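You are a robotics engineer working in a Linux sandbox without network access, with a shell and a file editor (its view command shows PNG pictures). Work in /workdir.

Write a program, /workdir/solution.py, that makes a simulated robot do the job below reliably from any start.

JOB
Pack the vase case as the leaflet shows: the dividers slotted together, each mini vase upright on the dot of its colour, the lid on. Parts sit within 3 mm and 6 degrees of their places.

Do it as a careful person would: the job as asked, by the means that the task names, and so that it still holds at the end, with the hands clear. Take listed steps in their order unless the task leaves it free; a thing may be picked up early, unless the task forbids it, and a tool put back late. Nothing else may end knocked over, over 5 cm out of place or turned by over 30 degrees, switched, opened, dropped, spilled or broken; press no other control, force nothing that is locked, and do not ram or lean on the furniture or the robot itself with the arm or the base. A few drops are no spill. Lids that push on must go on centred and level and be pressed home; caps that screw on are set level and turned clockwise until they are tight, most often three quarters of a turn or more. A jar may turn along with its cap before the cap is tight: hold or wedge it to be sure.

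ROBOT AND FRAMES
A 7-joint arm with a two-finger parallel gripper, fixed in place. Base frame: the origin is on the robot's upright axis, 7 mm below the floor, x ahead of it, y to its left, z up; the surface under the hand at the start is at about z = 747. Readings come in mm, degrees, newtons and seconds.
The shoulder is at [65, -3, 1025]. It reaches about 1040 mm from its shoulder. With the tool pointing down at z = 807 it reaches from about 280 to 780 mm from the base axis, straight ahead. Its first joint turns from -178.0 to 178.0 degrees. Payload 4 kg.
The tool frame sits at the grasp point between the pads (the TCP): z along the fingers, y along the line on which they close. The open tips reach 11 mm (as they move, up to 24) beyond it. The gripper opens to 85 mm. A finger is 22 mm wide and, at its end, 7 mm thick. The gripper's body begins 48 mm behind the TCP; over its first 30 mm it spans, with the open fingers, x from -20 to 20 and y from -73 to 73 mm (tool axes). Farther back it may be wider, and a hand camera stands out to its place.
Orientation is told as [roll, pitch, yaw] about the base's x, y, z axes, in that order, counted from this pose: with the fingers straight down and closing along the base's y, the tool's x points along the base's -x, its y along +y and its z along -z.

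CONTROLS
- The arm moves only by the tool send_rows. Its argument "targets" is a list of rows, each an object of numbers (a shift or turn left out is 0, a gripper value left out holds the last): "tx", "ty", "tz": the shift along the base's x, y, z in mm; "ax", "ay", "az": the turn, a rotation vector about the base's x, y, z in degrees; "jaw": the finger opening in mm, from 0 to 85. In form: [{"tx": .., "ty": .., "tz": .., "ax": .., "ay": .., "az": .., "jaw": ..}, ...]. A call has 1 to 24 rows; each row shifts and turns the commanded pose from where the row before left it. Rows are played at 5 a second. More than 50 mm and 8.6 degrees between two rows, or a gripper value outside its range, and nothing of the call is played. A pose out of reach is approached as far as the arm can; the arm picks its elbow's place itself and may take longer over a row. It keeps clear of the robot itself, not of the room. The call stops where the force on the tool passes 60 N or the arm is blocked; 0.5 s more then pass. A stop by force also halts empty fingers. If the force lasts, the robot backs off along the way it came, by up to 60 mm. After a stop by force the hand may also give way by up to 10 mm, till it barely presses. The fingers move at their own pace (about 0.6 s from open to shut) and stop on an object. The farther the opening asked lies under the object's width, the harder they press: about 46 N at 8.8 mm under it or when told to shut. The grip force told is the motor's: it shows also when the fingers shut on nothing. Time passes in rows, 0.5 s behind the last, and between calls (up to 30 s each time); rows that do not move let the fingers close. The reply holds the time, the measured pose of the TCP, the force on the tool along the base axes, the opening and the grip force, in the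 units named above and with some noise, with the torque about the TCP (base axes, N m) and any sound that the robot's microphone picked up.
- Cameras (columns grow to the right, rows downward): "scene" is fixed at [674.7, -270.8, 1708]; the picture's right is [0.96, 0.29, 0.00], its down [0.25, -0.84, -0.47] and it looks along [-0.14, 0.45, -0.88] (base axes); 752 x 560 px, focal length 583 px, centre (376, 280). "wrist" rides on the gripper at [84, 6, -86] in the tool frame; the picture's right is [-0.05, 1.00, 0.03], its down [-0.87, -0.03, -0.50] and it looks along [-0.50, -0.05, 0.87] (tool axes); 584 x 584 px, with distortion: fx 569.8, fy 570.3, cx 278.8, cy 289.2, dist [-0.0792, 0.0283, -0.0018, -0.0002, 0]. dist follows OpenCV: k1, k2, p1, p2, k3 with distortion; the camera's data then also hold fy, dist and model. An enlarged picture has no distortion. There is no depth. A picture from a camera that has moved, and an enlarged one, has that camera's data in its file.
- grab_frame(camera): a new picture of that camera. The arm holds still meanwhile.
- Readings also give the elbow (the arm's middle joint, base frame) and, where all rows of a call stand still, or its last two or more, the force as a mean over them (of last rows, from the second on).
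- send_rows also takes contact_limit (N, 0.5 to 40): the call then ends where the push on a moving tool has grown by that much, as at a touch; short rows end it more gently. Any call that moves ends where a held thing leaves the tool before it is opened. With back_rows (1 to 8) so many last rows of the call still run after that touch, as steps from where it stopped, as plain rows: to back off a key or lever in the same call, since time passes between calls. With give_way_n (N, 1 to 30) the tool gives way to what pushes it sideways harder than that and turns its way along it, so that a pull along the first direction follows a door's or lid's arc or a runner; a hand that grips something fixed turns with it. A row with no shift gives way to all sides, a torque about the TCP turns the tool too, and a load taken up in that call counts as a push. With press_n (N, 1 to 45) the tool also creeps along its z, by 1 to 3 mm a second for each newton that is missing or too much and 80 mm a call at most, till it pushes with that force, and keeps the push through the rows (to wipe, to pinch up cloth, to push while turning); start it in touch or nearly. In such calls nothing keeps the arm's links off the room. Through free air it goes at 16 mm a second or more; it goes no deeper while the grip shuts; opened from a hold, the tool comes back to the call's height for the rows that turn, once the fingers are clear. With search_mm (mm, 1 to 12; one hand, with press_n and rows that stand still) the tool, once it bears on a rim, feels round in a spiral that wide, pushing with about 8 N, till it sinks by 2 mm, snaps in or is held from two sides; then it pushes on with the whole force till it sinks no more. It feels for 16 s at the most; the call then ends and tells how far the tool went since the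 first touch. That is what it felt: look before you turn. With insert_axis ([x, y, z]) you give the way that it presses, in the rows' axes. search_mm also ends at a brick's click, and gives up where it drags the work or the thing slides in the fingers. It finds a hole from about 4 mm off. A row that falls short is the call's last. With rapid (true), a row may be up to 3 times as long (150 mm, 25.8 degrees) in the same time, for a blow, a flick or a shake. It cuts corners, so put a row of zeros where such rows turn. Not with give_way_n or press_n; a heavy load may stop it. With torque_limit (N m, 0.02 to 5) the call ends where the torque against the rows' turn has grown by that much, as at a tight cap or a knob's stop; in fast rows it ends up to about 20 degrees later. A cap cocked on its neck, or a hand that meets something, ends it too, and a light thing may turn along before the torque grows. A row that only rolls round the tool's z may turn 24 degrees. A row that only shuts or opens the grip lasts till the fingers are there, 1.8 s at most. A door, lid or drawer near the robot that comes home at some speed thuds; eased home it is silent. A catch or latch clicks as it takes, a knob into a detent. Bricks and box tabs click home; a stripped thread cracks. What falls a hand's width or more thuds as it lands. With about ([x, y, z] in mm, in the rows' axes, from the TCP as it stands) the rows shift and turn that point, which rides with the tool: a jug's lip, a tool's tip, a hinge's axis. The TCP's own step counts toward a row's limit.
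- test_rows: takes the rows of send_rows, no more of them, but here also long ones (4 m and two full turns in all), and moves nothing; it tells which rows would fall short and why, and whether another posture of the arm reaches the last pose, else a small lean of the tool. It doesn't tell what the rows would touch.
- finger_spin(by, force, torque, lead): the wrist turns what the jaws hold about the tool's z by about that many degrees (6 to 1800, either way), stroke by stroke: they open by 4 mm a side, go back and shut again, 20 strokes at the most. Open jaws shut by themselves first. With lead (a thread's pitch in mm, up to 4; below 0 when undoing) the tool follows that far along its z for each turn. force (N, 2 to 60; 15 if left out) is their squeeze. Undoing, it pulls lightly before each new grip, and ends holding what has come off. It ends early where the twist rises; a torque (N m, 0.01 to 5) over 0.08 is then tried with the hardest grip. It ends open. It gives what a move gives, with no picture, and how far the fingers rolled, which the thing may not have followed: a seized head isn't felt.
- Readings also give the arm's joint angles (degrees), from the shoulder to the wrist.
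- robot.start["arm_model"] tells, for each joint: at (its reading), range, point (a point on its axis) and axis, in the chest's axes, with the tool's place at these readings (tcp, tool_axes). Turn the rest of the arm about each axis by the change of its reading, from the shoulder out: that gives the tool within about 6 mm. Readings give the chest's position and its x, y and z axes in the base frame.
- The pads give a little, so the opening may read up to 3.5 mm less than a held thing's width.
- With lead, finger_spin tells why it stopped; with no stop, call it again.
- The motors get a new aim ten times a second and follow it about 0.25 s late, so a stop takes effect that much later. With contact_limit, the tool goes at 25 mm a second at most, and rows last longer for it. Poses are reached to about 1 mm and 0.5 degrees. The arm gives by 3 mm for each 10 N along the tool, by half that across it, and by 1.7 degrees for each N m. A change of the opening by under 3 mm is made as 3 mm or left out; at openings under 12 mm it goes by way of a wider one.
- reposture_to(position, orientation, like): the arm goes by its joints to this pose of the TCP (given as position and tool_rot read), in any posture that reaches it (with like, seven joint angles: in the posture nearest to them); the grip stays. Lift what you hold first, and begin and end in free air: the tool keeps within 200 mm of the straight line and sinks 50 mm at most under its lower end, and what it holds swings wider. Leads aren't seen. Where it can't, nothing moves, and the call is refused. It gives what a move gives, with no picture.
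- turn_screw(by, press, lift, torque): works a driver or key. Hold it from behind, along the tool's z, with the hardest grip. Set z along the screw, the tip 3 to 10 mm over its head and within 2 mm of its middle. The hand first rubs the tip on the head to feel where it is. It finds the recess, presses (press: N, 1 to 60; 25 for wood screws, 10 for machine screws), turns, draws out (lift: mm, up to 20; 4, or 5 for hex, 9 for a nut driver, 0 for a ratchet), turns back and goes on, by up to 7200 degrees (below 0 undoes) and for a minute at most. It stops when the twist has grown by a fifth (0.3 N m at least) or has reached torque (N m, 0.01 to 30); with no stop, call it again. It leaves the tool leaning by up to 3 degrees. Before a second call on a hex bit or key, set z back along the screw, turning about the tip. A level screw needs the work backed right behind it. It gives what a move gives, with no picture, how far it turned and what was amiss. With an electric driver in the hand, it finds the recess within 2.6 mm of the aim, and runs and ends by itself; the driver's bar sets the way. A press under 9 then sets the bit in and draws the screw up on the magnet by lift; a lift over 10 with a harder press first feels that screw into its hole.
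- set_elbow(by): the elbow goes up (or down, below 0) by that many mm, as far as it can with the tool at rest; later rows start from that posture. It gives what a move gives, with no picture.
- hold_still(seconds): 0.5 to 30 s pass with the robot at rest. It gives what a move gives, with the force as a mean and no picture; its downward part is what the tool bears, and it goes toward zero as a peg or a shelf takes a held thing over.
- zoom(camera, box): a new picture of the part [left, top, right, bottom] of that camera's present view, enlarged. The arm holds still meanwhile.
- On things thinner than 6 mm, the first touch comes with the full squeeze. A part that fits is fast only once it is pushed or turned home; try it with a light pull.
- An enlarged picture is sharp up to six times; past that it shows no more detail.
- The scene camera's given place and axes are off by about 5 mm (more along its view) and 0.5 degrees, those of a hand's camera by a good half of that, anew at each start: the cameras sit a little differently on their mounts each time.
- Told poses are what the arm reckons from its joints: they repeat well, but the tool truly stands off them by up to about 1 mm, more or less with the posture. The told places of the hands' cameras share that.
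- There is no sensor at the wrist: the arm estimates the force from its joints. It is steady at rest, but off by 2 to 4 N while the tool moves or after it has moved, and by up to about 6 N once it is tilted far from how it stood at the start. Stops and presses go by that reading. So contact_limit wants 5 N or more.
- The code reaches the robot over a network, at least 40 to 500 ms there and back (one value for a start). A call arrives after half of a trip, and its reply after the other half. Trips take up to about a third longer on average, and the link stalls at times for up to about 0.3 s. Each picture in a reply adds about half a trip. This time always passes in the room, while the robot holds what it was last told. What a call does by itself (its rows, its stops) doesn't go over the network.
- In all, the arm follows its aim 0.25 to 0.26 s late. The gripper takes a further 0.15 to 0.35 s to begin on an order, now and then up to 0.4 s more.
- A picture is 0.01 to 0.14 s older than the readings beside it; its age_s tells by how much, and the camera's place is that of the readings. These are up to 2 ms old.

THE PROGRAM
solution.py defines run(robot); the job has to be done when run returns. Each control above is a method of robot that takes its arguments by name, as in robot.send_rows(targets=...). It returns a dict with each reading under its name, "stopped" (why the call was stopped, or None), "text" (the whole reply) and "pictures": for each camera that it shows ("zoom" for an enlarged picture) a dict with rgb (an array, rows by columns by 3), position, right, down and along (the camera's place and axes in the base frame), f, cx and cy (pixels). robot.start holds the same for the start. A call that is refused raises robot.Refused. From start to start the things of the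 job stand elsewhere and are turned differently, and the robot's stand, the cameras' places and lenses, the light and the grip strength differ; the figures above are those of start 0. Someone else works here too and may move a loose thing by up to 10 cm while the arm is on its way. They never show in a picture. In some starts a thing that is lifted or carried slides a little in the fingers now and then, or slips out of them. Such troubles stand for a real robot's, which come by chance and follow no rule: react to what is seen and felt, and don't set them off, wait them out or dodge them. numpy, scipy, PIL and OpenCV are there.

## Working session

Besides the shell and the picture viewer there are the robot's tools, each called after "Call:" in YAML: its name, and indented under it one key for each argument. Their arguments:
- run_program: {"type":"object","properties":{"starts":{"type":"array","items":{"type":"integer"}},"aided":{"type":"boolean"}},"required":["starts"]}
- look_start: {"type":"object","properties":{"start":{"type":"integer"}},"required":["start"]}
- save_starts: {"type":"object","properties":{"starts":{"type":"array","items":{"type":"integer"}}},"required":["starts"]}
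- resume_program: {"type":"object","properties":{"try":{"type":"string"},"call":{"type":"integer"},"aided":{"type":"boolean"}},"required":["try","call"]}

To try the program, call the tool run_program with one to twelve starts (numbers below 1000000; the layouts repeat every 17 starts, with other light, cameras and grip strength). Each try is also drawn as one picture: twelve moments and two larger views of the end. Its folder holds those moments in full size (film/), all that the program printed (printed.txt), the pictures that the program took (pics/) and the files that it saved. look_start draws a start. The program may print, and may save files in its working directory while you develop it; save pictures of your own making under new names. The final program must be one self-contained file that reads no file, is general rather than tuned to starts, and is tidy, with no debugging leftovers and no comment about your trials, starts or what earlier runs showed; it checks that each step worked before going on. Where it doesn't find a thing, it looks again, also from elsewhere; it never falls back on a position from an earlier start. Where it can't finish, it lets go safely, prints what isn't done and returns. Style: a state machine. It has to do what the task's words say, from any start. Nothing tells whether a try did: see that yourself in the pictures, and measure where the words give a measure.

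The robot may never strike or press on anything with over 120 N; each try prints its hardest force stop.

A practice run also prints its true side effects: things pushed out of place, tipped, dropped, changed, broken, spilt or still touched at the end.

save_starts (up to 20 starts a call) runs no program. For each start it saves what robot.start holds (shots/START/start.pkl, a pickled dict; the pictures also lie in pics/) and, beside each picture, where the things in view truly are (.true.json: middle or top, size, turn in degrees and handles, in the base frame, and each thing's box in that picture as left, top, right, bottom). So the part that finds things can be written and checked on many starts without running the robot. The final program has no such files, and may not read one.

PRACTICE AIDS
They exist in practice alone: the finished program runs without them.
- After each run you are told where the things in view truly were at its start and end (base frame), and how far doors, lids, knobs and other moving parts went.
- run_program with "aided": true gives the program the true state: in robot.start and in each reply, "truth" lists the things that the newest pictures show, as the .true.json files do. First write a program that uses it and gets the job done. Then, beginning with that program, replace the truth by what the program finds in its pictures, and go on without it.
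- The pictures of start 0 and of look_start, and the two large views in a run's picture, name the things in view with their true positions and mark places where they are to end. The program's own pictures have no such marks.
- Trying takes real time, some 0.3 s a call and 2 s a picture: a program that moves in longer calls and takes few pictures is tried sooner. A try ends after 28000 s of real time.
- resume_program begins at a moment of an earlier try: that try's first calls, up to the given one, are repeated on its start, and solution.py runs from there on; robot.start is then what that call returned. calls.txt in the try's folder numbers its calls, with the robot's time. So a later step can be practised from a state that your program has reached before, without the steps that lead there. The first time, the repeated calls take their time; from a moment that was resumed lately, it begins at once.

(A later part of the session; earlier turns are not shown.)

```bash
cd /workdir && cat src/e_parts.py
```

```text
# ------------------------------------------------------------------- parts


@dataclass
class Grasp:
    tool: np.ndarray  # the tool in the frame of the held part
    width: float  # of the part between the pads
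    opened: float  # the jaw on the way to the part
    shut: float
    cost: float
    bank: float = 0.0  # how far the closing fingers tip the part about its x
    bears: float = math.inf  # a gripper stronger than this has to close lightly

    @property
    def loose(self):
        return self.width + 6

    def at(self, pose):
        """The tool pose for taking a part that has this pose."""
        hinge = Z * (5 if abs(self.bank) < 10 else 0)
        return pose @ shift(hinge) @ turn(X * self.bank) @ shift(-hinge) @ self.tool


def pinch(point, roll, pitch, depth, width):
    """The tool pose whose fingertips reach `depth` past a point of a part."""
    return shift(point) @ turn(Z * roll) @ turn(Y * pitch) @ DOWN @ shift(Z * (depth - fingertip(width)))


class Part:
    """A thing of the job. Its frame is at the middle of its foot, z up."""
    needed, needed_in_space = 0.7, 0.62  # support at which a sighting counts, in one view and in several
    good_sides, best_slant = (), 18
    freedom = FLAT_ON_BOARD
    restarts = box((0, -5, 5), (0, -5, 5), (0,))
    play = np.array([4, 1, 4, 3, 12, 12.0])  # how it can shift in the fingers, along the tool's axes
    slides = box((0, -4, 4, -8, 8), (0,), (0, 5))
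    ups = ((Z, 5),)  # its directions that may point up at rest, and within how many degrees they seem to
    give = 0.0  # share of its width by which the grip may squash it
    berth = 1.0  # how many times the usual room it is given while it stands loose
    seat_play = FLAT_ON_BOARD  # how it can shift in its seat
    hover = 0.0  # height over its seat from which it is aimed
    entered = 3.5  # height over its seat below which it is past all edges
    slack = (1, 1, 1)  # how far to rub it along x and y and about z
    tolerance = 2.2  # how far beside its seat it may be let go
    press = 0.0  # force with which it is pushed home

    def __init__(self, name, shape, seat=None):
        self.name, self.shape, self.seat = name, shape, seat
        self.any_light = self.seated_shape = shape
        self.pose = None  # where it was seen last
        self.missing = True
        self.packed = False
        self.fallen = False  # whether it has slipped from the fingers since it was last lifted

    def standing(self, point, yaw):
        return self.shape.resting(turn(Z * yaw), point)

    def best_side(self, bearing):
        """The side from which it shows best, counted from the far side."""
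        return min((wrap(heading(self.pose[:3, 0]) + side - bearing) for side in self.good_sides), key=abs, default=0)

    def refit(self, view, world):
        """Fits the part near its pose, from several starts so as not to settle on a neighbouring edge."""
        blockers = world.blockers(self)
        return world.settled(view, self, best_of(fit([view], self.shape, self.pose @ shift(step), self.freedom, 3.5, blockers)
                                                 for step in self.restarts))

    def tumbled(self, views, world, mark, point, attitudes):
        """Sightings of the part with its mark at a point, in any of these attitudes."""
        guesses = [shift(point) @ attitude @ shift(-mark) for attitude in attitudes]
        return recognise(views, self.shape, guesses, ANYHOW, 11, world.blockers(self), tries=12)

    def refit_held(self, view, tool, in_hand, squash, blockers):
        """Fits the part in the fingers, where it may have slid; the least slide that explains the view is believed."""
        shape = self.shape.squashed(in_hand[1, :3], np.clip(squash, 0, self.give))
        sightings = [fit([view], shape, tool @ shift(slide) @ in_hand, self.play, 2.4, blockers, tool) for slide in self.slides]
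        return sightings[np.argmin([sighting.error for sighting in sightings] + 0.01 * norm(self.slides, axis=1))]

    def stopovers(self, world):
        """Lists of poses in which it may be put down to be taken anew, the better kind first."""
        yaws = range(0, 360 // len(self.shape.symmetries), 30)
        return [[self.standing(place, yaw) for place in world.free_places(self) for yaw in yaws]]

    def distrust(self, grasp, penalty):
        """Raises the cost of all grasps that put the fingers where this one does."""
        for other in self.grasps:
            if gap(other.tool, grasp.tool)[0] < 1 and abs(other.tool[:3, 1] @ grasp.tool[:3, 1]) > 0.99:
                other.cost += penalty

    def rubbing(self):
        """Small shifts and turns that cover all ways in which it may be off its seat."""
        time = np.linspace(0, 2 * math.pi, 48)
        steps = np.zeros((len(time), 6))
        steps[:, [0, 1, 5]] = np.sin(time[:, None] * [2, 5, 3]) * self.slack
        return steps


class Case(Part):
    needed = 0.55

    def __init__(self, scale):
        super().__init__("case", case_shape(scale))
        self.colours = None  # of the dots, in the order of CELLS

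    def sightings(self, view, world):
        """Any two neighbouring dots, or packed vases, suggest where the case is."""
        scale = self.shape.scale
        marks = np.vstack([spots(view, colour, world.mark_height(colour), 16, 3) for colour in VASE_ORDER])
        marks = marks[world.on_table(marks)] * [1, 1, 0] + Z * world.level
        cells = CELLS * [scale, scale, 0]
        options = []
        for (a, b), (c, d) in itertools.product(itertools.combinations(marks, 2), itertools.combinations(cells, 2)):
            if norm(c - d) < 1.1 * CELL * scale and abs(norm(a - b) - norm(c - d)) < 8:
                guess = shift((a + b) / 2) @ turn(Z * (heading(b - a) - heading(d - c))) @ shift(-(c + d) / 2)
                apart = norm(apply(guess, cells)[:, None] - marks, axis=2).min(axis=1)
                options.append((np.minimum(apart, 15).sum(), guess))
        guesses = [self.by_colours(view, guess, world)
                   for misfit, guess in sorted(options, key=lambda option: option[0])[:16] if misfit < 58]
        return recognise([view], self.shape, guesses, ABOUT_LEVEL, 9)

    def by_colours(self, view, pose, world):
        """The pose, turned the way round in which the colours match."""
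        if self.colours is None:
            return pose
        columns = [VASE_ORDER.index(colour) for colour in self.colours]
        return max((pose @ twin for twin in self.shape.symmetries),
                   key=lambda twin: self.colour_table(view, twin, world)[range(len(CELLS)), columns].sum())

    def fill(self, vases):
        self.shape = self.seated_shape = case_shape(self.shape.scale, [inverse(self.pose) @ vase.pose for vase in vases])

    def colour_table(self, view, pose, world):
        """How much each cell (rows) shows each colour (columns)."""
        ring = at_height(rectangle(6, 6), 0)
        table = np.zeros((len(CELLS), len(VASE_ORDER)))
        for column, colour in enumerate(VASE_ORDER):
            middles = apply(pose, CELLS * self.shape.scale) * [1, 1, 0] + Z * world.mark_height(colour)
            table[:, column] = sample(view.paint(colour), view.project(middles[:, None] + ring)[0]).mean(axis=1)
        return table ** 2


class Divider(Part):
    needed, needed_in_space = 0.62, 0.82
    good_sides, best_slant = (-120, -90, -60, 60, 90, 120), 25
    play = np.array([0.01, 0.5, 0.01, 0.1, 0.01, 0.2])
    slides = [0 * X]
    ups = ((Z, 2), (Y, 10), (-Y, 10))
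    berth = 2.5
    seat_play = np.array([0.2, 5, 0.1, 0.1, 0.1, 50])
    hover = RIM - FLOOR + 8
    entered = 9.0
    slack = (0.8, 1, 0.8)
    press = 8.0

    def __init__(self, name, scale, seat, crosswise):
        self.half = (SHORT_HALF if crosswise else LONG_HALF) * scale
        self.crosswise = crosswise
        slots = (0,) if crosswise else (-CELL / 2, CELL / 2)
        shape, self.any_light, seated = divider_shapes(scale, self.half / scale, slots, slots_up=not crosswise)
        super().__init__(name, shape, seat)
        self.seated_shape = seated

    def sightings(self, view, world):
        """Each straight white edge may be the top or the foot of a divider."""
        height = DIVIDER_HEIGHT * self.shape.scale
        guesses = []
        for pixels in view.white_lines():
            for z in (0, height):
                a, b = view.on_level(pixels, world.level + z) - Z * z
                if 25 < norm(b - a) < 2 * self.half + 10 and world.on_table(np.array([a, b])).all():
                    inward = unit(b - a) * (self.half - 2)
                    guesses += [self.standing(middle, heading(b - a)) for middle in (a + inward, b - inward)]
        seen = recognise([view], self.shape, guesses, FLAT_ON_BOARD, 4, tries=10)
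        return [sighting for sighting in seen if self.ends_show(view, sighting.pose)]

    def sightings_in_space(self, views, world, near):
        """Any free edge on which the views agree may be a long side of the divider, however it lies."""
        ends = np.vstack([space_lines(*pair) for pair in itertools.combinations(views, 2)])
        ends = ends[(abs(ends - near - Z * 30) < [250, 250, 62]).all(axis=(1, 2))]
        worth = (sum(on_lines(view, ends) for view in views) - 2.5) * np.sqrt(norm(ends[:, 1] - ends[:, 0], axis=1))
        edges = []
        for a, b in ends[np.argsort(-worth)[:(worth > 0).sum()]]:
            new = all(norm(apply(inverse(edge), [a, b])[:, 1:], axis=1).max() > 3 for edge in edges)
            if new and norm(b - a) < 2 * self.half + 5 and world.clearance((a + b)[None] / 2, self) > 0.7:
                edges.append(shift((a + b) / 2) @ turn(Z * heading(b - a)) @ turn(Y * (angle_between(unit(b - a), Z) - 90)))

        def best(guesses, tries):
            free = [guess for guess in guesses if world.clearance(self.shape.centre(guess)[None], self) > -1]
            return recognise(views, self.any_light, free, ANYHOW, 3.8, world.blockers(self), tries)

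        rough = best([edge @ turn(X * roll) for edge in edges[:25] for roll in range(0, 360, 15)], tries=10)
        flip = shift(2 * self.shape.middle) @ turn(X * 180)
        changes = [shift(X * x) @ way_up for x in np.arange(-self.half, self.half, 4) for way_up in (np.eye(4), flip)]
        return [seen for sighting in rough for seen in best([sighting.pose @ change for change in changes], tries=2)]

    def ends_show(self, view, pose):
        """Whether the white stops at both ends, so that this is no piece of something longer."""
        top = DIVIDER_HEIGHT * self.shape.scale - 2
        points = apply(pose, [[(side * (self.half + x), 0, top) for x in (-8, -5, 5, 8)] for side in (-1, 1)])
        colours = sample(view.rgb, view.project(points)[0])
        change = norm(colours[:, :2].mean(axis=1) - colours[:, 2:].mean(axis=1), axis=1)
        return view.shows(points.reshape(-1, 3)).all() and change.min() > 0.15

    def grasps(self):
        """By the faces, with one tip in the camera's view and the fingers clear of the crossings; or by the edges."""
        top = DIVIDER_HEIGHT * self.shape.scale
        offsets = (25, 33, 18) if self.crosswise else (12, 45, 58)
        slants = [(0, bank) for bank in (*np.arange(-7.5, 8, 1.5), -16, 16, -24, 24)]
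        slants += itertools.product((-15, 15, -30, 30), (0, -7, 7))
        grasps = []
        for twin in self.shape.symmetries:
            for x, (pitch, bank) in itertools.product(offsets, slants):
                cost = abs(x - offsets[0]) + 12 * abs(bank) + 4 * abs(pitch)
                grasps.append(Grasp(twin @ pinch((-x, 0, top), 0, pitch, 15, 2), 2, max(13, 1.5 * abs(bank)), 0, cost, bank))
            grasps += [Grasp(twin @ pinch((-x, 0, top), 0, 0, 10, 2), 2, 8, 0, 25) for x in offsets]
            for x, end, pitch in itertools.product(np.arange(self.half - 8, 5, -14), (-1, 1), (0, -15, 15, -30, 30)):
                tool = twin @ shift((end * x, 0, top / 2)) @ turn(X * 90) @ pinch(0 * X, 0, pitch, 5.5 - 0.1 * abs(pitch), top)
                grasps += [Grasp(tool @ turn(Z * roll), top, top + 8, top, x + 3 * abs(pitch), bears=0) for roll in (0, 180)]
        return grasps

    def pushes(self):
        """Where the side of the shut fingers can push it when it lies flat, and one step of that; from under its middle."""
        behind, beside = np.array([self.half, DIVIDER_HEIGHT * self.shape.scale / 2]) + FINGER_HALF
        ways = [(Y * aside - X * behind, 0, shift(X * 8)) for aside in (0, -5, 5)] + [(-Y * beside, 90, shift(Y * 8))]
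        for end, inset in itertools.product((-1, 1), (14, 4)):
            pivot = shift(-X * end * self.half / 2)
            ways.append((X * end * (self.half - inset) - Y * beside, 90, pivot @ turn(Z * end * 8) @ inverse(pivot)))
        return [(twin @ pinch(point, roll + flip, 0, 0, 0), twin @ step @ inverse(twin))
                for point, roll, step in ways for flip in (0, 180) for twin in self.shape.symmetries]

    def stopovers(self, world):
        """Held by its edges, it is laid across a corner of the lid, where the fingers can get at its faces."""
        lid, scale = world.parts[-1], self.shape.scale
        flat = turn(Z * 90) @ turn(X * 90) @ shift(-self.shape.middle)
        poses = [lid.pose @ shift(corner * scale) @ turn(Z * (heading(np.sign(corner)) + askew)) @ flat
                 for corner in at_height(rectangle(*(LID_HALF - 11)), LID_TOP + 1)
                 for askew in (-90, -65, -45, -20, 20, 45, 65, 90) if not lid.missing]
        return super().stopovers(world) + [[pose for pose in poses if world.clearance(apply(pose, self.shape.skin), self, lid) > 5]]

    def tip(self, in_hand):
        """The lower corner of the end that the camera sees, in the tool frame."""
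        return max(apply(in_hand, [(side * self.half, 0, 2) for side in (-1, 1)]), key=lambda corner: corner[0])

    def slide(self, view, tool, in_hand, colour):
        """How far it has slid lengthwise, read from where its tip ends in front of a dot of that colour."""
        slides = np.arange(-12, 12, 0.2)
        points = self.tip(in_hand) + box(slides, (-4.5, 0, 4.5), (0,)).reshape(-1, 3, 3)
        left, middle, right = sample(view.paint(colour), view.project(apply(tool, points))[0]).T
        covered = 0.55 * np.minimum(left, right) - middle
        return slides[np.argmax(np.cumsum(covered) - 0.05 * abs(slides))]


class Vase(Part):
    freedom = ANY_WAY
    restarts = [0 * X, 4 * X, -4 * X, 4 * Y, -4 * Y]
    give = 0.07
    hover = VASE_HEIGHT + 8
    tolerance = 1.6

    def __init__(self, colour, scale, seat):
        super().__init__(f"{colour} vase", vase_shape(scale, colour), seat)
        self.colour = colour

    def sightings(self, view, world):
        seen = []
        for spot in spots(view, self.colour, world.level + 27, 24, 5):
            if not world.on_table(spot):
                continue
            foot = spot * [1, 1, 0] + Z * world.grounds(self, spot)[0]
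            seen += recognise([view], self.shape, [self.standing(foot, yaw) for yaw in (0, 30, 60)], ANY_WAY, 12)
            if max(sighting.support for sighting in seen) < 0.85:
                attitudes = [turn(Z * yaw) @ turn(Y * lean) @ turn(Z * roll) for yaw in range(0, 360, 30)
                             for lean in (20, 90) for roll in (-21, 21)]
                attitudes += [turn(Z * yaw) @ turn(Y * 180) for yaw in (0, 30, 60)]
                guesses = [self.shape.resting(attitude, foot) for attitude in attitudes]
                seen += recognise([view], self.shape, guesses, ANY_WAY, 10, tries=10)
        return sorted(seen, key=lambda sighting: -sighting.merit)

    def sightings_in_space(self, views, world, near):
        attitudes = [turn(Z * yaw) @ turn(Y * lean) @ turn(Z * roll) for lean in range(0, 181, 30)
                     for yaw in range(0, 360, 30 if lean % 180 else 360) for roll in (0, 30, 60)]
        return self.tumbled(views, world, self.shape.middle, lump(views, self.colour, near, 24), attitudes)

    def stopovers(self, world):
        attitudes = [turn(Z * yaw) @ turn(Y * 92) @ turn(Z * roll) for yaw in range(0, 360, 30) for roll in (-21, 21)]
        lying = [self.shape.resting(attitude, place) for place in world.free_places(self) for attitude in attitudes]
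        return super().stopovers(world) + [lying]

    def grasps(self):
        """Across two corners, which leaves room in a full case; lightly, for the vase is paper."""
        scale = self.shape.scale
        grasps = []
        for roll in np.arange(0, 360, 22.5):
            if roll % 90 == 0:
                continue
            by_corners = roll % 90 == 45
            width = (43 if by_corners else 40.5) * scale
            for pitch in (0, 15, 25, 35, 45, 60, 70, 90, 105, 120, 135):
                height = np.interp(pitch, (0, 15, 45, 60), (DIVIDER_HEIGHT * scale + 12, 38, 33, 28))
                for side, (room, depth) in itertools.product({-pitch, pitch}, ((17, 9), (10, 9), (10, 4))):
                    cost = pitch + 30 * (not by_corners) + (17 - room) * 3 + (9 - depth) * 16
                    tool = pinch(Z * height, roll, side, depth, width)
                    grasps.append(Grasp(tool, width, width + room, width - 5.2, cost, bears=65))
        return grasps


class Lid(Part):
    needed, needed_in_space = 0.45, 0.45
    good_sides, best_slant = (-130, -50, 50, 130), 35
    play = np.array([3, 0.5, 0.3, 0.1, 2, 0.1])
    hover = FLOOR + VASE_HEIGHT - LEDGE + 8
    entered = 5.0
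    slack = (1.2, 1, 0.7)
    press = 15.0

    def __init__(self, scale, seat):
        super().__init__("lid", lid_shape(scale), seat)

    def sightings(self, view, world):
        seen = []
        for spot in spots(view, "handle", world.level + 55, 12, 6):
            if world.on_table(spot):
                guesses = [self.standing(spot - Z * 55, yaw) for yaw in range(0, 180, 9)]
                seen += recognise([view], self.shape, guesses, FLAT_ON_BOARD, 9, tries=2)
        return sorted(seen, key=lambda sighting: -sighting.merit)

    def sightings_in_space(self, views, world, near):
        tilts = [0 * X, *(apply(turn(Z * side), X * angle) for side in range(0, 360, 45) for angle in (13, 26, 39))]
        attitudes = [turn(Z * yaw) @ turn(tilt) for yaw in range(0, 180, 9) for tilt in tilts]
        handle = Z * (LID_TOP + HANDLE_TOP) / 2 * self.shape.scale
        return self.tumbled(views, world, handle, lump(views, "handle", near + Z * 35, 12), attitudes)

    def grasps(self):
        scale = self.shape.scale
        tips = Z * (LID_TOP * scale + 3)
        return [Grasp(pinch(tips, roll, 0, 0, width * scale), width * scale, width + 16, width * scale - 8, width)
                for roll, width in ((0, 17.3), (180, 17.3), (90, 30.3), (270, 30.3))]
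```

```bash
cd /workdir && cat src/f_world.py src/g_plan.py
```

```text
# ------------------------------------------------------------------- world

MAP_STEP = 5.0
ARM_RANGE = 1100.0
SEAT_DISTANCE, SEAT_ANGLE = 2.7, 5.4  # what the job allows, less the error of measuring


def blueness(view, points):
    """How much bluer than red the view shows the points; NaN for those outside it."""
    pixels = view.project(points)[0]
    red, green, blue = sample(view.rgb, pixels).transpose(2, 0, 1)
    return np.where(view.frames(pixels), np.log((blue + 0.04) / (red + 0.04)), np.nan)


class World:
    """What is known about the board and the things on it."""

    def __init__(self, level):
        self.level = level  # height of the board's top
        self.board, self.board_half = shift(Z * level), BOARD_SIZE / 2
        self.fixed, self.stands = [], []  # solids in the board's frame
        self.case = Case(1.0)
        self.parts = []
        self.held = None
        axis = np.arange(-ARM_RANGE, ARM_RANGE, MAP_STEP)
        self.grid = np.stack(np.meshgrid(axis, axis, level), axis=-1)[:, :, 0]
        self.bare = np.zeros(self.grid.shape[:2], bool)

    def find_board(self, views):
        """The board is the blue patch of its size; its y axis points away from the robot."""
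        self.grid[..., 2] = self.level
        blue = np.fmax.reduce([blueness(view, self.grid) for view in views])
        in_range = norm(self.grid[..., :2], axis=-1) < ARM_RANGE
        options = []
        for threshold in np.arange(-0.2, 0.9, 0.05):
            patches, count = ndimage.label(ndimage.binary_opening((blue > threshold) & in_range, iterations=2))
            if count:
                patch = patches == np.bincount(patches.ravel())[1:].argmax() + 1
                middle, size, yaw = cv2.minAreaRect(self.grid[patch][:, :2].astype(np.float32))
                misfit = abs(np.sort(size)[::-1] - BOARD_SIZE * self.case.shape.scale).sum()
                pose = shift([*middle, self.level]) @ turn(Z * (yaw + 90 * (size[0] < size[1])))
                options.append((misfit, misfit - 0.02 * patch.sum(), pose, patch))
        options = [option for option in options if option[0] < 120]
        if not options:
            return False
        _, _, pose, self.bare = min(options, key=lambda option: option[1])
        self.board_half = BOARD_SIZE * self.case.shape.scale / 2
        self.board = self.squared_up(pose @ turn(Z * 180 * (pose[:3, 1] @ place_of(pose) < 0)))
        self.fixed = self.furniture()
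        return True

    def squared_up(self, board):
        """The board's pose, fitted to the straight stretches of its patch's rim."""
        rim = self.grid[ndimage.binary_dilation(self.bare) ^ ndimage.binary_erosion(self.bare)]

        def moved(x):
            return board @ shift(x * [1, 1, 0]) @ turn(x * Z)

        def misses(x):
            return (abs(apply(inverse(moved(x)), rim)[:, :2]) - self.board_half).max(axis=1)

        return moved(least_squares(misses, np.zeros(3), loss="cauchy", f_scale=MAP_STEP).x)

    def find_stands(self, views):
        """The stands are the narrow strips of wood on the board. Of one that seems too narrow, either side may be hidden."""
        grid = np.stack(np.meshgrid(*(np.arange(8 - half, half - 8, 1.5) for half in self.board_half), STAND_HEIGHT), axis=-1)[:, :, 0]
        blue = np.array([blueness(view, apply(self.board, grid)) for view in views])
        blue -= np.nanmedian(blue)
        wood = ndimage.binary_opening((blue < -0.62).sum(axis=0) > (blue > -0.3).sum(axis=0))
        patches, count = ndimage.label(ndimage.binary_closing(wood, iterations=2))
        strips = [cv2.minAreaRect(grid[patches == number + 1][:, :2].astype(np.float32)) for number in range(count)]
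        self.stands = [prism(cv2.boxPoints((middle, [max(side, 2 * STAND_WIDTH - side) for side in size], yaw)), 0, STAND_HEIGHT)
                       for middle, size, yaw in strips if 5 < min(size) < 24 < max(size)]

    def unpack_kit(self, view, pose, scale):
        """Lists the parts in the leaflet's order, with their seats in the case."""
        self.level = self.board[2, 3] = pose[2, 3]
        self.case = Case(scale)
        self.case.pose, self.case.missing = pose, False
        table = self.case.colour_table(view, pose, self)
        self.case.colours = [VASE_ORDER[column] for column in linear_sum_assignment(-table)[1]]
        floor = shift(Z * FLOOR * scale)
        self.parts = [Divider("long divider", scale, floor, crosswise=False)]
        self.parts += [Divider(f"{which} short divider", scale, floor @ shift(X * x * scale) @ turn(Z * 90), crosswise=True)
                       for which, x in (("first", -CELL / 2), ("second", CELL / 2))]
        self.parts += [Vase(colour, scale, shift(CELLS[self.case.colours.index(colour)] * scale)) for colour in VASE_ORDER]
        self.parts += [Lid(scale, shift(Z * LEDGE * scale))]

    def on_table(self, points):
        return (abs(apply(inverse(self.board), points)[..., :2]) < self.board_half + [220, 100]).all(axis=-1)

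    def off_brink(self, frame):
        """How far a frame on the board is from standing just short of its front or a side, with its x pointing over the edge."""
        local = inverse(self.board) @ frame
        x, y, _ = place_of(local)
        if (self.board_half - np.abs([x, y])).min() < 5:
            return math.inf
        askew = np.degrees(np.arccos(np.minimum(abs(local[:2, 0]), 1)))
        return (abs(self.board_half - [abs(x), -y] - 11) + 0.5 * askew).min()

    def in_case(self, point):
        if not self.parts:
            return False
        return (abs(apply(inverse(self.case.pose), point)[:2]) < INSIDE * self.case.shape.scale).all()

    def over_case(self, part):
        """Whether a part was last in the case or over it."""
        return part.pose is not None and self.in_case(part.shape.centre(part.pose))

    def grounds(self, part, point):
        """The heights at which a part may stand at this point, the likelier first."""
        if part is not self.case and self.in_case(point):
            return [self.case.pose[2, 3] + FLOOR * self.case.shape.scale]
        beyond = (abs(apply(inverse(self.board), point)[:2]) - self.board_half).max()
        return [z for z, there in ((self.level, beyond < 10), (self.level - BOARD_THICKNESS, beyond > -10)) if there]

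    def mark_height(self, colour):
        """The height at which a cell shows its colour: that of its dot, or of its vase."""
        packed = any(part.packed and part.name.startswith(colour) for part in self.parts)
        return self.level + FLOOR + 42 * packed

    def seat_of(self, part):
        return self.case.pose @ part.seat

    def off_seat(self, part):
        """How far a part is beside its seat, above it, and askew."""
        seat = part.shape.twin_near(self.seat_of(part), part.pose)
        offset = place_of(part.pose) - place_of(seat)
        return norm(offset[:2]), offset[2], gap(seat, part.pose)[1]

    def seated(self, part, share=1.0):
        """Whether a part is within that share of what its seat allows."""
        aside, above, askew = self.off_seat(part)
        return max(math.hypot(aside, above) / SEAT_DISTANCE, askew / SEAT_ANGLE) < share

    def nearly_seated(self, part):
        """Whether a part can be set right without being taken out."""
        return not part.missing and (np.array(self.off_seat(part)) < [4, part.hover - 6, 18]).all()

    def loose(self):
        return [part for part in self.parts if not part.packed]

    def things(self, *but):
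        return [part for part in [self.case, *self.parts] if not part.missing and part not in (*but, self.held)]

    def blockers(self, part):
        return [(solid, other.pose) for other in self.things(part) for solid in other.shape.opaque]

    def put(self, part, pose):
        """Notes where a part is; what is packed goes with the case."""
        if part is self.case:
            for other in self.parts:
                if other.packed:
                    other.pose = pose @ inverse(part.pose) @ other.pose
        part.pose, part.missing = pose, False

    def settled(self, view, part, sighting):
        """A part that seems to stand upright on the ground is fitted as doing so."""
        for level in self.grounds(part, place_of(sighting.pose)):
            if lean_of(sighting.pose) < 5 and abs(sighting.pose[2, 3] - level) < 4.5:
                foot = view.on_level(view.project(place_of(sighting.pose))[0], level)
                guess = part.standing(foot, heading(sighting.pose[:3, 0]))
                upright = fit([view], part.shape, guess, FLAT_ON_BOARD, 3, self.blockers(part))
                if upright.support > sighting.support - 0.08:
                    return upright
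        return sighting

    def taken(self, part, pose):
        """Whether another thing is known to be where this sighting puts the part."""
        inner = apply(pose, part.shape.middle + 0.8 * (part.shape.corners - part.shape.middle))
        for other in self.things(part):
            local = apply(inverse(other.pose), inner)
            if np.mean(np.min([solid.distance(local) for solid in other.shape.solids], axis=0) < 1.5) > 0.5:
                return True
        return False

    def pinned(self, part, pose):
        """Whether a part in this pose reaches under a loose vase, which would be lifted along."""
        lifted = apply(pose, part.shape.skin) + Z * 11
        return any(solid.distance(apply(inverse(other.pose), lifted)).min() < 1 for other in self.things(part)
                   if isinstance(other, Vase) and not other.packed for solid in other.shape.solids)

    def spot(self, view, part):
        """Searches a whole view for a part. Returns the first sighting that stands a closer look, or None."""
        pose, missing = part.pose, part.missing
        for sighting in part.sightings(view, self):
            if self.parts and sighting.support > part.needed - 0.25:
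                self.put(part, sighting.pose)
                sighting = part.refit(view, self)
                self.put(part, pose)
                part.missing = missing
            if sighting.support > part.needed and sighting.shown > 0.45 and not self.taken(part, sighting.pose):
                return sighting
        return None

    def discover(self, views, part):
        """Believes the view that shows the part most clearly. Returns whether any does."""
        sightings = [sighting for view in views if (sighting := self.spot(view, part))]
        if sightings:
            self.put(part, best_of(sightings).pose)
        return bool(sightings)

    def discover_in_space(self, views, part, near):
        """Searches views of one place from several sides for a part in any attitude. Returns whether it is there."""
        sightings = part.sightings_in_space(views, self, near)
        if part.pose is not None:
            sightings.append(fit(views, part.any_light, part.pose, ANYHOW, 4, self.blockers(part)))
        for sighting in sorted(sightings, key=lambda sighting: -sighting.merit - 25 * sighting.pose[2, 2]):
            if sighting.support > part.needed_in_space and sighting.shown > 0.3 and not self.taken(part, sighting.pose):
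                part.shape = part.any_light
                self.put(part, self.grounded(part, sighting.pose))
                return True
        return False

    def grounded(self, part, pose):
        """The pose, set flat on the ground if it nearly is."""
        centre = part.shape.centre(pose)
        for (up, doubt), level in itertools.product(part.ups, self.grounds(part, centre)):
            tilt = swing(pose[:3, :3] @ up, Z)
            resting = part.shape.resting(turn(tilt) @ attitude_of(pose), centre * [1, 1, 0] + Z * level)
            if norm(tilt) < doubt and norm(part.shape.centre(resting) - centre) < 2.5:
                return resting
        return pose

    def follow(self, view, part, least_shown=0.4):
        """Finds a part about where it was. Returns whether it is there."""
        if part.pose is None:
            return False
        sighting = part.refit(view, self)
        unmoved = not part.missing and max(gap(sighting.pose, part.pose)) < 2
        there = sighting.support > part.needed + (-0.05 if unmoved else 0.1) and sighting.shown > least_shown
        if there:
            self.put(part, sighting.pose)
        return there

    def locate(self, views, part, least_shown=0.4):
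        """Finds a part, where it was or elsewhere. Returns whether it is there."""
        return any(self.follow(view, part, least_shown) for view in views) or self.discover(views, part)

    def confirm(self, view, part):
        """As locate, but a view in which the part's place is hidden does not speak against it."""
        return part.refit(view, self).shown < 0.25 or self.locate([view], part, least_shown=0.2)

    def measure_seated(self, view, part):
        """Finds a part in or near its seat. Returns whether the view shows it there."""
        seat, blockers = part.shape.twin_near(self.seat_of(part), part.pose), self.blockers(part)
        seated = best_of(fit([view], part.seated_shape, seat, part.seat_play, span, blockers, axes=seat) for span in (3, 8))
        if seated.support < part.needed - 0.1:
            return False
        free = fit([view], part.seated_shape, seated.pose, part.seat_play + [0, 0, 4, 0, 1, 0], 3, blockers, axes=seat)
        self.put(part, free.pose if free.pose[2, 3] > seat[2, 3] + SEAT_DISTANCE else seated.pose)
        return True

    def review(self, view, but=None):
        """Notices loose things that are no longer where they were."""
        for part in self.things(but):
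            if not part.packed and view.shows(apply(part.pose, part.shape.corners)).mean() > 0.8:
                sighting = part.refit(view, self)
                if sighting.shown > 0.7 and sighting.support < part.needed - 0.2:
                    part.missing = not self.discover([view], part)

    def furniture(self):
        """Board, table, and the slope that the leaflet may fill behind the board."""
        x, y = self.board_half
        slope = [(side * 900, y + back, z) for side in (-1, 1) for back, z in ((5, -9), (200, 265), (400, 265), (400, -9))]
        return [Solid(box((-x, x), (-y, y), (-100, 0))), Solid(slope),
                Solid(box((-x - 400, x + 400), (-y - 90, y + 600), (-100, -BOARD_THICKNESS)))]

    def clearance(self, points, *but):
        """How near the points come to the furniture or to a thing."""
        local = apply(inverse(self.board), points)
        nearest = min((solid.distance(local).min() for solid in self.fixed + self.stands), default=local[:, 2].min())
        for part in self.things(*but):
            berth = 1 if part.packed else part.berth
            near = points[norm(points - part.shape.centre(part.pose), axis=1) < part.shape.radius + berth * max(nearest, 0)]
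            if len(near):
                local = apply(inverse(part.pose), near)
                nearest = min(nearest, *(solid.distance(local).min() / berth for solid in part.shape.solids))
        return nearest

    def free_places(self, part, count=3):
        """Roomy places on the bare board, at an easy reach, where a part can be put down."""
        room = ndimage.distance_transform_edt(ndimage.binary_closing(self.bare)) * MAP_STEP
        points, room = self.grid[room > 35], room[room > 35] + 25
        for other in self.things(part):
            local = apply(inverse(other.pose), points + Z * 3)
            room = np.min([room, *(solid.distance(local) for solid in other.shape.solids)], axis=0)
        worth = np.minimum(room, 110) - 0.5 * np.maximum(abs(norm(points[:, :2], axis=1) - 590) - 70, 0)
        places = []
        for point in points[room > part.shape.radius][np.argsort(-worth[room > part.shape.radius])]:
            if len(places) < count and all(norm(point - place) > 70 for place in places):
                places.append(point * [1, 1, 0] + Z * self.level)
        return places


def calibrate(shots, case):
    """Solves for the wrist camera's offset on its mount, the case's pose and the kit's scale.

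    `shots` are (view, sighting) pairs of the empty case from several sides.
    Also returns the worst view's error in mm.
    """
    lines = []
    for view, sighting in shots:
        on_dots = sighting.match.hits(sighting.pose) & (sighting.match.owners == 0)
        twin = inverse(case.shape.twin_near(sighting.pose, case.pose)) @ sighting.pose
        lines.append((view.told, apply(twin, sighting.match.points[on_dots]) / case.shape.scale,
                      sighting.match.planes[on_dots] @ view.pose[:3, :3]))

    def unpack(x):
        return displacement(x[:6]), case.pose @ displacement(x[6:12]), 1 + x[12] / 100

    def misses(x):
        correction, pose, scale = unpack(x)
        return [(apply(inverse(told @ correction) @ pose, points * scale) * planes).sum(axis=1)
                for told, points, planes in lines]

    doubt = np.array([8, 8, 8, 1, 1, 1, 100, 100, 100, 0.3, 0.3, 100, 10])
    x = least_squares(lambda x: np.concatenate([*misses(x), x / doubt]), np.zeros(13), loss="soft_l1", f_scale=0.5).x
    return *unpack(x), max(math.sqrt(np.mean(miss ** 2)) for miss in misses(x))


# ---------------------------------------------------------------- planning

STANDOFF = 50.0  # length of the straight approach to a part
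TRAVEL_HEIGHT = 78.0  # of the lowest point of hand and load, over the board
GOOD_ENOUGH = 10.0  # a strain so low that it is not worth looking for less


@functools.lru_cache(maxsize=None)
def hand_points(opening):
    spacings = [3, 6, 10] * 2 + [16] * 5
    return np.vstack([solid.skin(spacing) for solid, spacing in zip(hand_solids(opening), spacings)])


def ranked(options):
    """The possible ones of some (cost, thing) pairs, the cheapest first."""
    return sorted((option for option in options if option[0] < math.inf), key=lambda option: option[0])


def cheapest(options, surcharge):
    """The (cost, thing) pair, of ranked ones, that is about the cheapest with its surcharge."""
    best = math.inf, None
    for cost, thing in options:
        if cost + GOOD_ENOUGH < best[0]:
            best = min(best, (cost + surcharge(thing), thing), key=lambda option: option[0])
    return best


@dataclass
class Plan:
    grasp: Grasp
    goal: np.ndarray  # where the part is to go
    final: bool  # whether that is its seat, or a place at which to take it anew


class Planner:
    """Chooses grasps, viewpoints and routes that the arm reaches without touching anything."""

    def __init__(self, arm, world):
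        self.arm, self.world = arm, world

    def room(self, pose, opening, *but):
        return self.world.clearance(apply(pose, hand_points(round(opening))), *but)

    def strain(self, pose, opening, part, least_room=0.8):
        """What it costs to work on a part at a tool pose; infinite where the arm cannot."""
        lean = angle_between(pose[:3, 2], -Z)
        way = [pose @ shift(-Z * share * STANDOFF) for share in (0, 0.3, 1)]
        if lean > 80 or not all(map(self.arm.reaches, way)):
            return math.inf
        room = math.inf
        for step in way:
            room = min(room, self.room(step, opening, part))
            if room < least_room:
                return math.inf
        *_, roll, wrist, twist = abs(self.arm.posture(pose))
        awkward = 0.05 * twist + max(twist - 120, 0) + 3 * max(roll - 95, 0) + 5 * max(24 - wrist, 0)
        stretched = not self.arm.reaches(shift(Z * 50) @ way[-1])
        return 60 / np.clip(room, 0.5, 8) + awkward + 0.02 * lean ** 2 + 25 * stretched

    def taking(self, part, grasp, pose):
        return self.strain(grasp.at(pose), grasp.opened, part)

    def leaving(self, part, grasp, pose):
        return self.strain(pose @ grasp.tool, grasp.loose, part)

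    def choose(self, part):
        """The best way to take a part to its seat or, failing that, nearer to it; None if there is no room."""
        if isinstance(part, Divider) and self.world.pinned(part, part.pose):
            return None
        holds = ranked((grasp.cost + self.taking(part, grasp, part.pose), grasp) for grasp in part.grasps)
        if holds and self.world.nearly_seated(part):
            return Plan(holds[0][1], part.pose, final=True)
        hides_damage = isinstance(part, Lid) and part.fallen  # it is put aside, so that the vases can be checked
        return self.deliver(part, holds, direct=part is self.world.loose()[0] and not hides_damage)

    def deliver(self, part, holds, direct):
        """The best plan for any of these (cost, grasp) pairs. Stopovers are priced back from the seat."""
        places = [(0, self.world.seat_of(part))] if direct else []
        for stage, stopovers in enumerate([*part.stopovers(self.world), []]):
            goals = [(cost, pose @ twin) for cost, pose in places for twin in part.shape.symmetries]
            _, pair = cheapest(ranked((a + b, (grasp, goal)) for a, grasp in holds for b, goal in goals),
                               lambda pair: self.leaving(part, *pair))
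            if pair:
                return Plan(*pair, final=stage == 0)
            onward = ranked((grasp.cost + (cheapest(goals, lambda goal: self.leaving(part, grasp, goal))[0] if goals else 0), grasp)
                            for grasp in part.grasps if holds and stopovers)
            places = ranked((cheapest(onward, lambda grasp: self.taking(part, grasp, pose))[0], pose) for pose in stopovers)
        return None

    def stroke(self, part, frame, outline, tool, step):
        """Pushes a flat divider in thought. For each step: where its frame gets to, its room there, and the tool's way."""
        least_room = min(self.world.clearance(apply(frame, outline), part) - 0.1, 0)
        way = [frame @ inverse(step) @ tool, frame @ tool]
        if self.strain(shift(Z * 4) @ way[0], 0, part) == math.inf:
            return
        while len(way) < 20:
            frame = frame @ step
            way, room = way + [frame @ tool], self.world.clearance(apply(frame, outline), part)
            if (self.world.off_brink(frame) == math.inf or not self.arm.reaches(shift(Z * STANDOFF) @ way[-1])
                    or room < least_room or self.room(shift(Z * 4) @ way[-1], 0, part) < 2.5):
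                return
            yield frame, room, way

    def shove(self, part):
        """The tool's way for the first of a few pushes that bring an end of a fallen divider out over the board's edge."""
        flat = part.shape.resting(turn(X * 90), 0 * X)
        skin = apply(flat, part.shape.skin)
        outline = np.vstack([skin * [0.95, 0.8, 0] + Z * 4, skin * [1.03, 1.1, 0] + Z * 14])  # it may only graze stands
        frame = shift(part.shape.centre(part.pose) * [1, 1, 0] + Z * self.world.level) @ turn(Z * heading(part.pose[:3, 0]))
        queue, visited, order = [(0, 0, 0, frame, None)], set(), itertools.count(1)
        while queue and len(visited) < 400:
            _, _, spent, frame, first = heapq.heappop(queue)
            cell = tuple(np.r_[frame[:2, 3], heading(frame[:3, 0]) % 180] // 14)
            if first and self.world.off_brink(frame) < 12 and not self.world.pinned(part, frame @ flat):
                if any(self.taking(part, grasp, frame @ flat) < math.inf for grasp in part.grasps):
                    return first
            if cell not in visited:
                visited.add(cell)
                for push in part.pushes:
                    for moved, room, way in self.stroke(part, frame, outline, *push):
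                        cost = spent + 25 + len(way) + 3 * max(10 - room, 0)
                        heapq.heappush(queue, (cost + 1.5 * self.world.off_brink(moved), next(order), cost, moved, first or way))
        raise Trouble(f"the {part.name} cannot be pushed to an edge")

    def viewpoint(self, mount, target, distance, side, slant):
        """The tool pose nearest to one that shows the target from that side and slant."""
        bearing = heading(target - self.arm.shoulder)
        changes = itertools.product((0, 60, 120), range(-160, 181, 20), range(-70, 31, 10))
        for farther, around, over in sorted(changes, key=lambda c: 0.4 * c[0] + 0.3 * abs(c[1]) + abs(c[2])):
            pose = (shift(target) @ turn(Z * (bearing + side + around)) @ turn(Y * (slant + over)) @ turn(Z * 90)
                    @ DOWN @ shift(-Z * (distance + farther)) @ turn(X * -7) @ inverse(mount))
            if self.arm.reaches(pose) and self.room(pose, WIDE_OPEN) > 30:
                return pose
        raise Trouble("there is no viewpoint in reach")

    def route(self, goal, points):
        """Corners of a way up, across and down that keeps the points of hand and load clear."""
        start = self.arm.aim
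        for height in self.world.level + TRAVEL_HEIGHT + np.arange(0, 250, 25):
            up, over = (self.arm.drawn_in(shift(Z * max(height - apply(pose, points)[:, 2].min(), 0)) @ pose)
                        for pose in (start, goal))
            if all(self.world.clearance(apply(pose, points)) > 12 and self.arm.posture(pose)[3] < ELBOW_END
                   for pose in self.arm.line(up, over, 30)):
                return [up, up, over, over, goal]
        raise Trouble("there is no free way")
```

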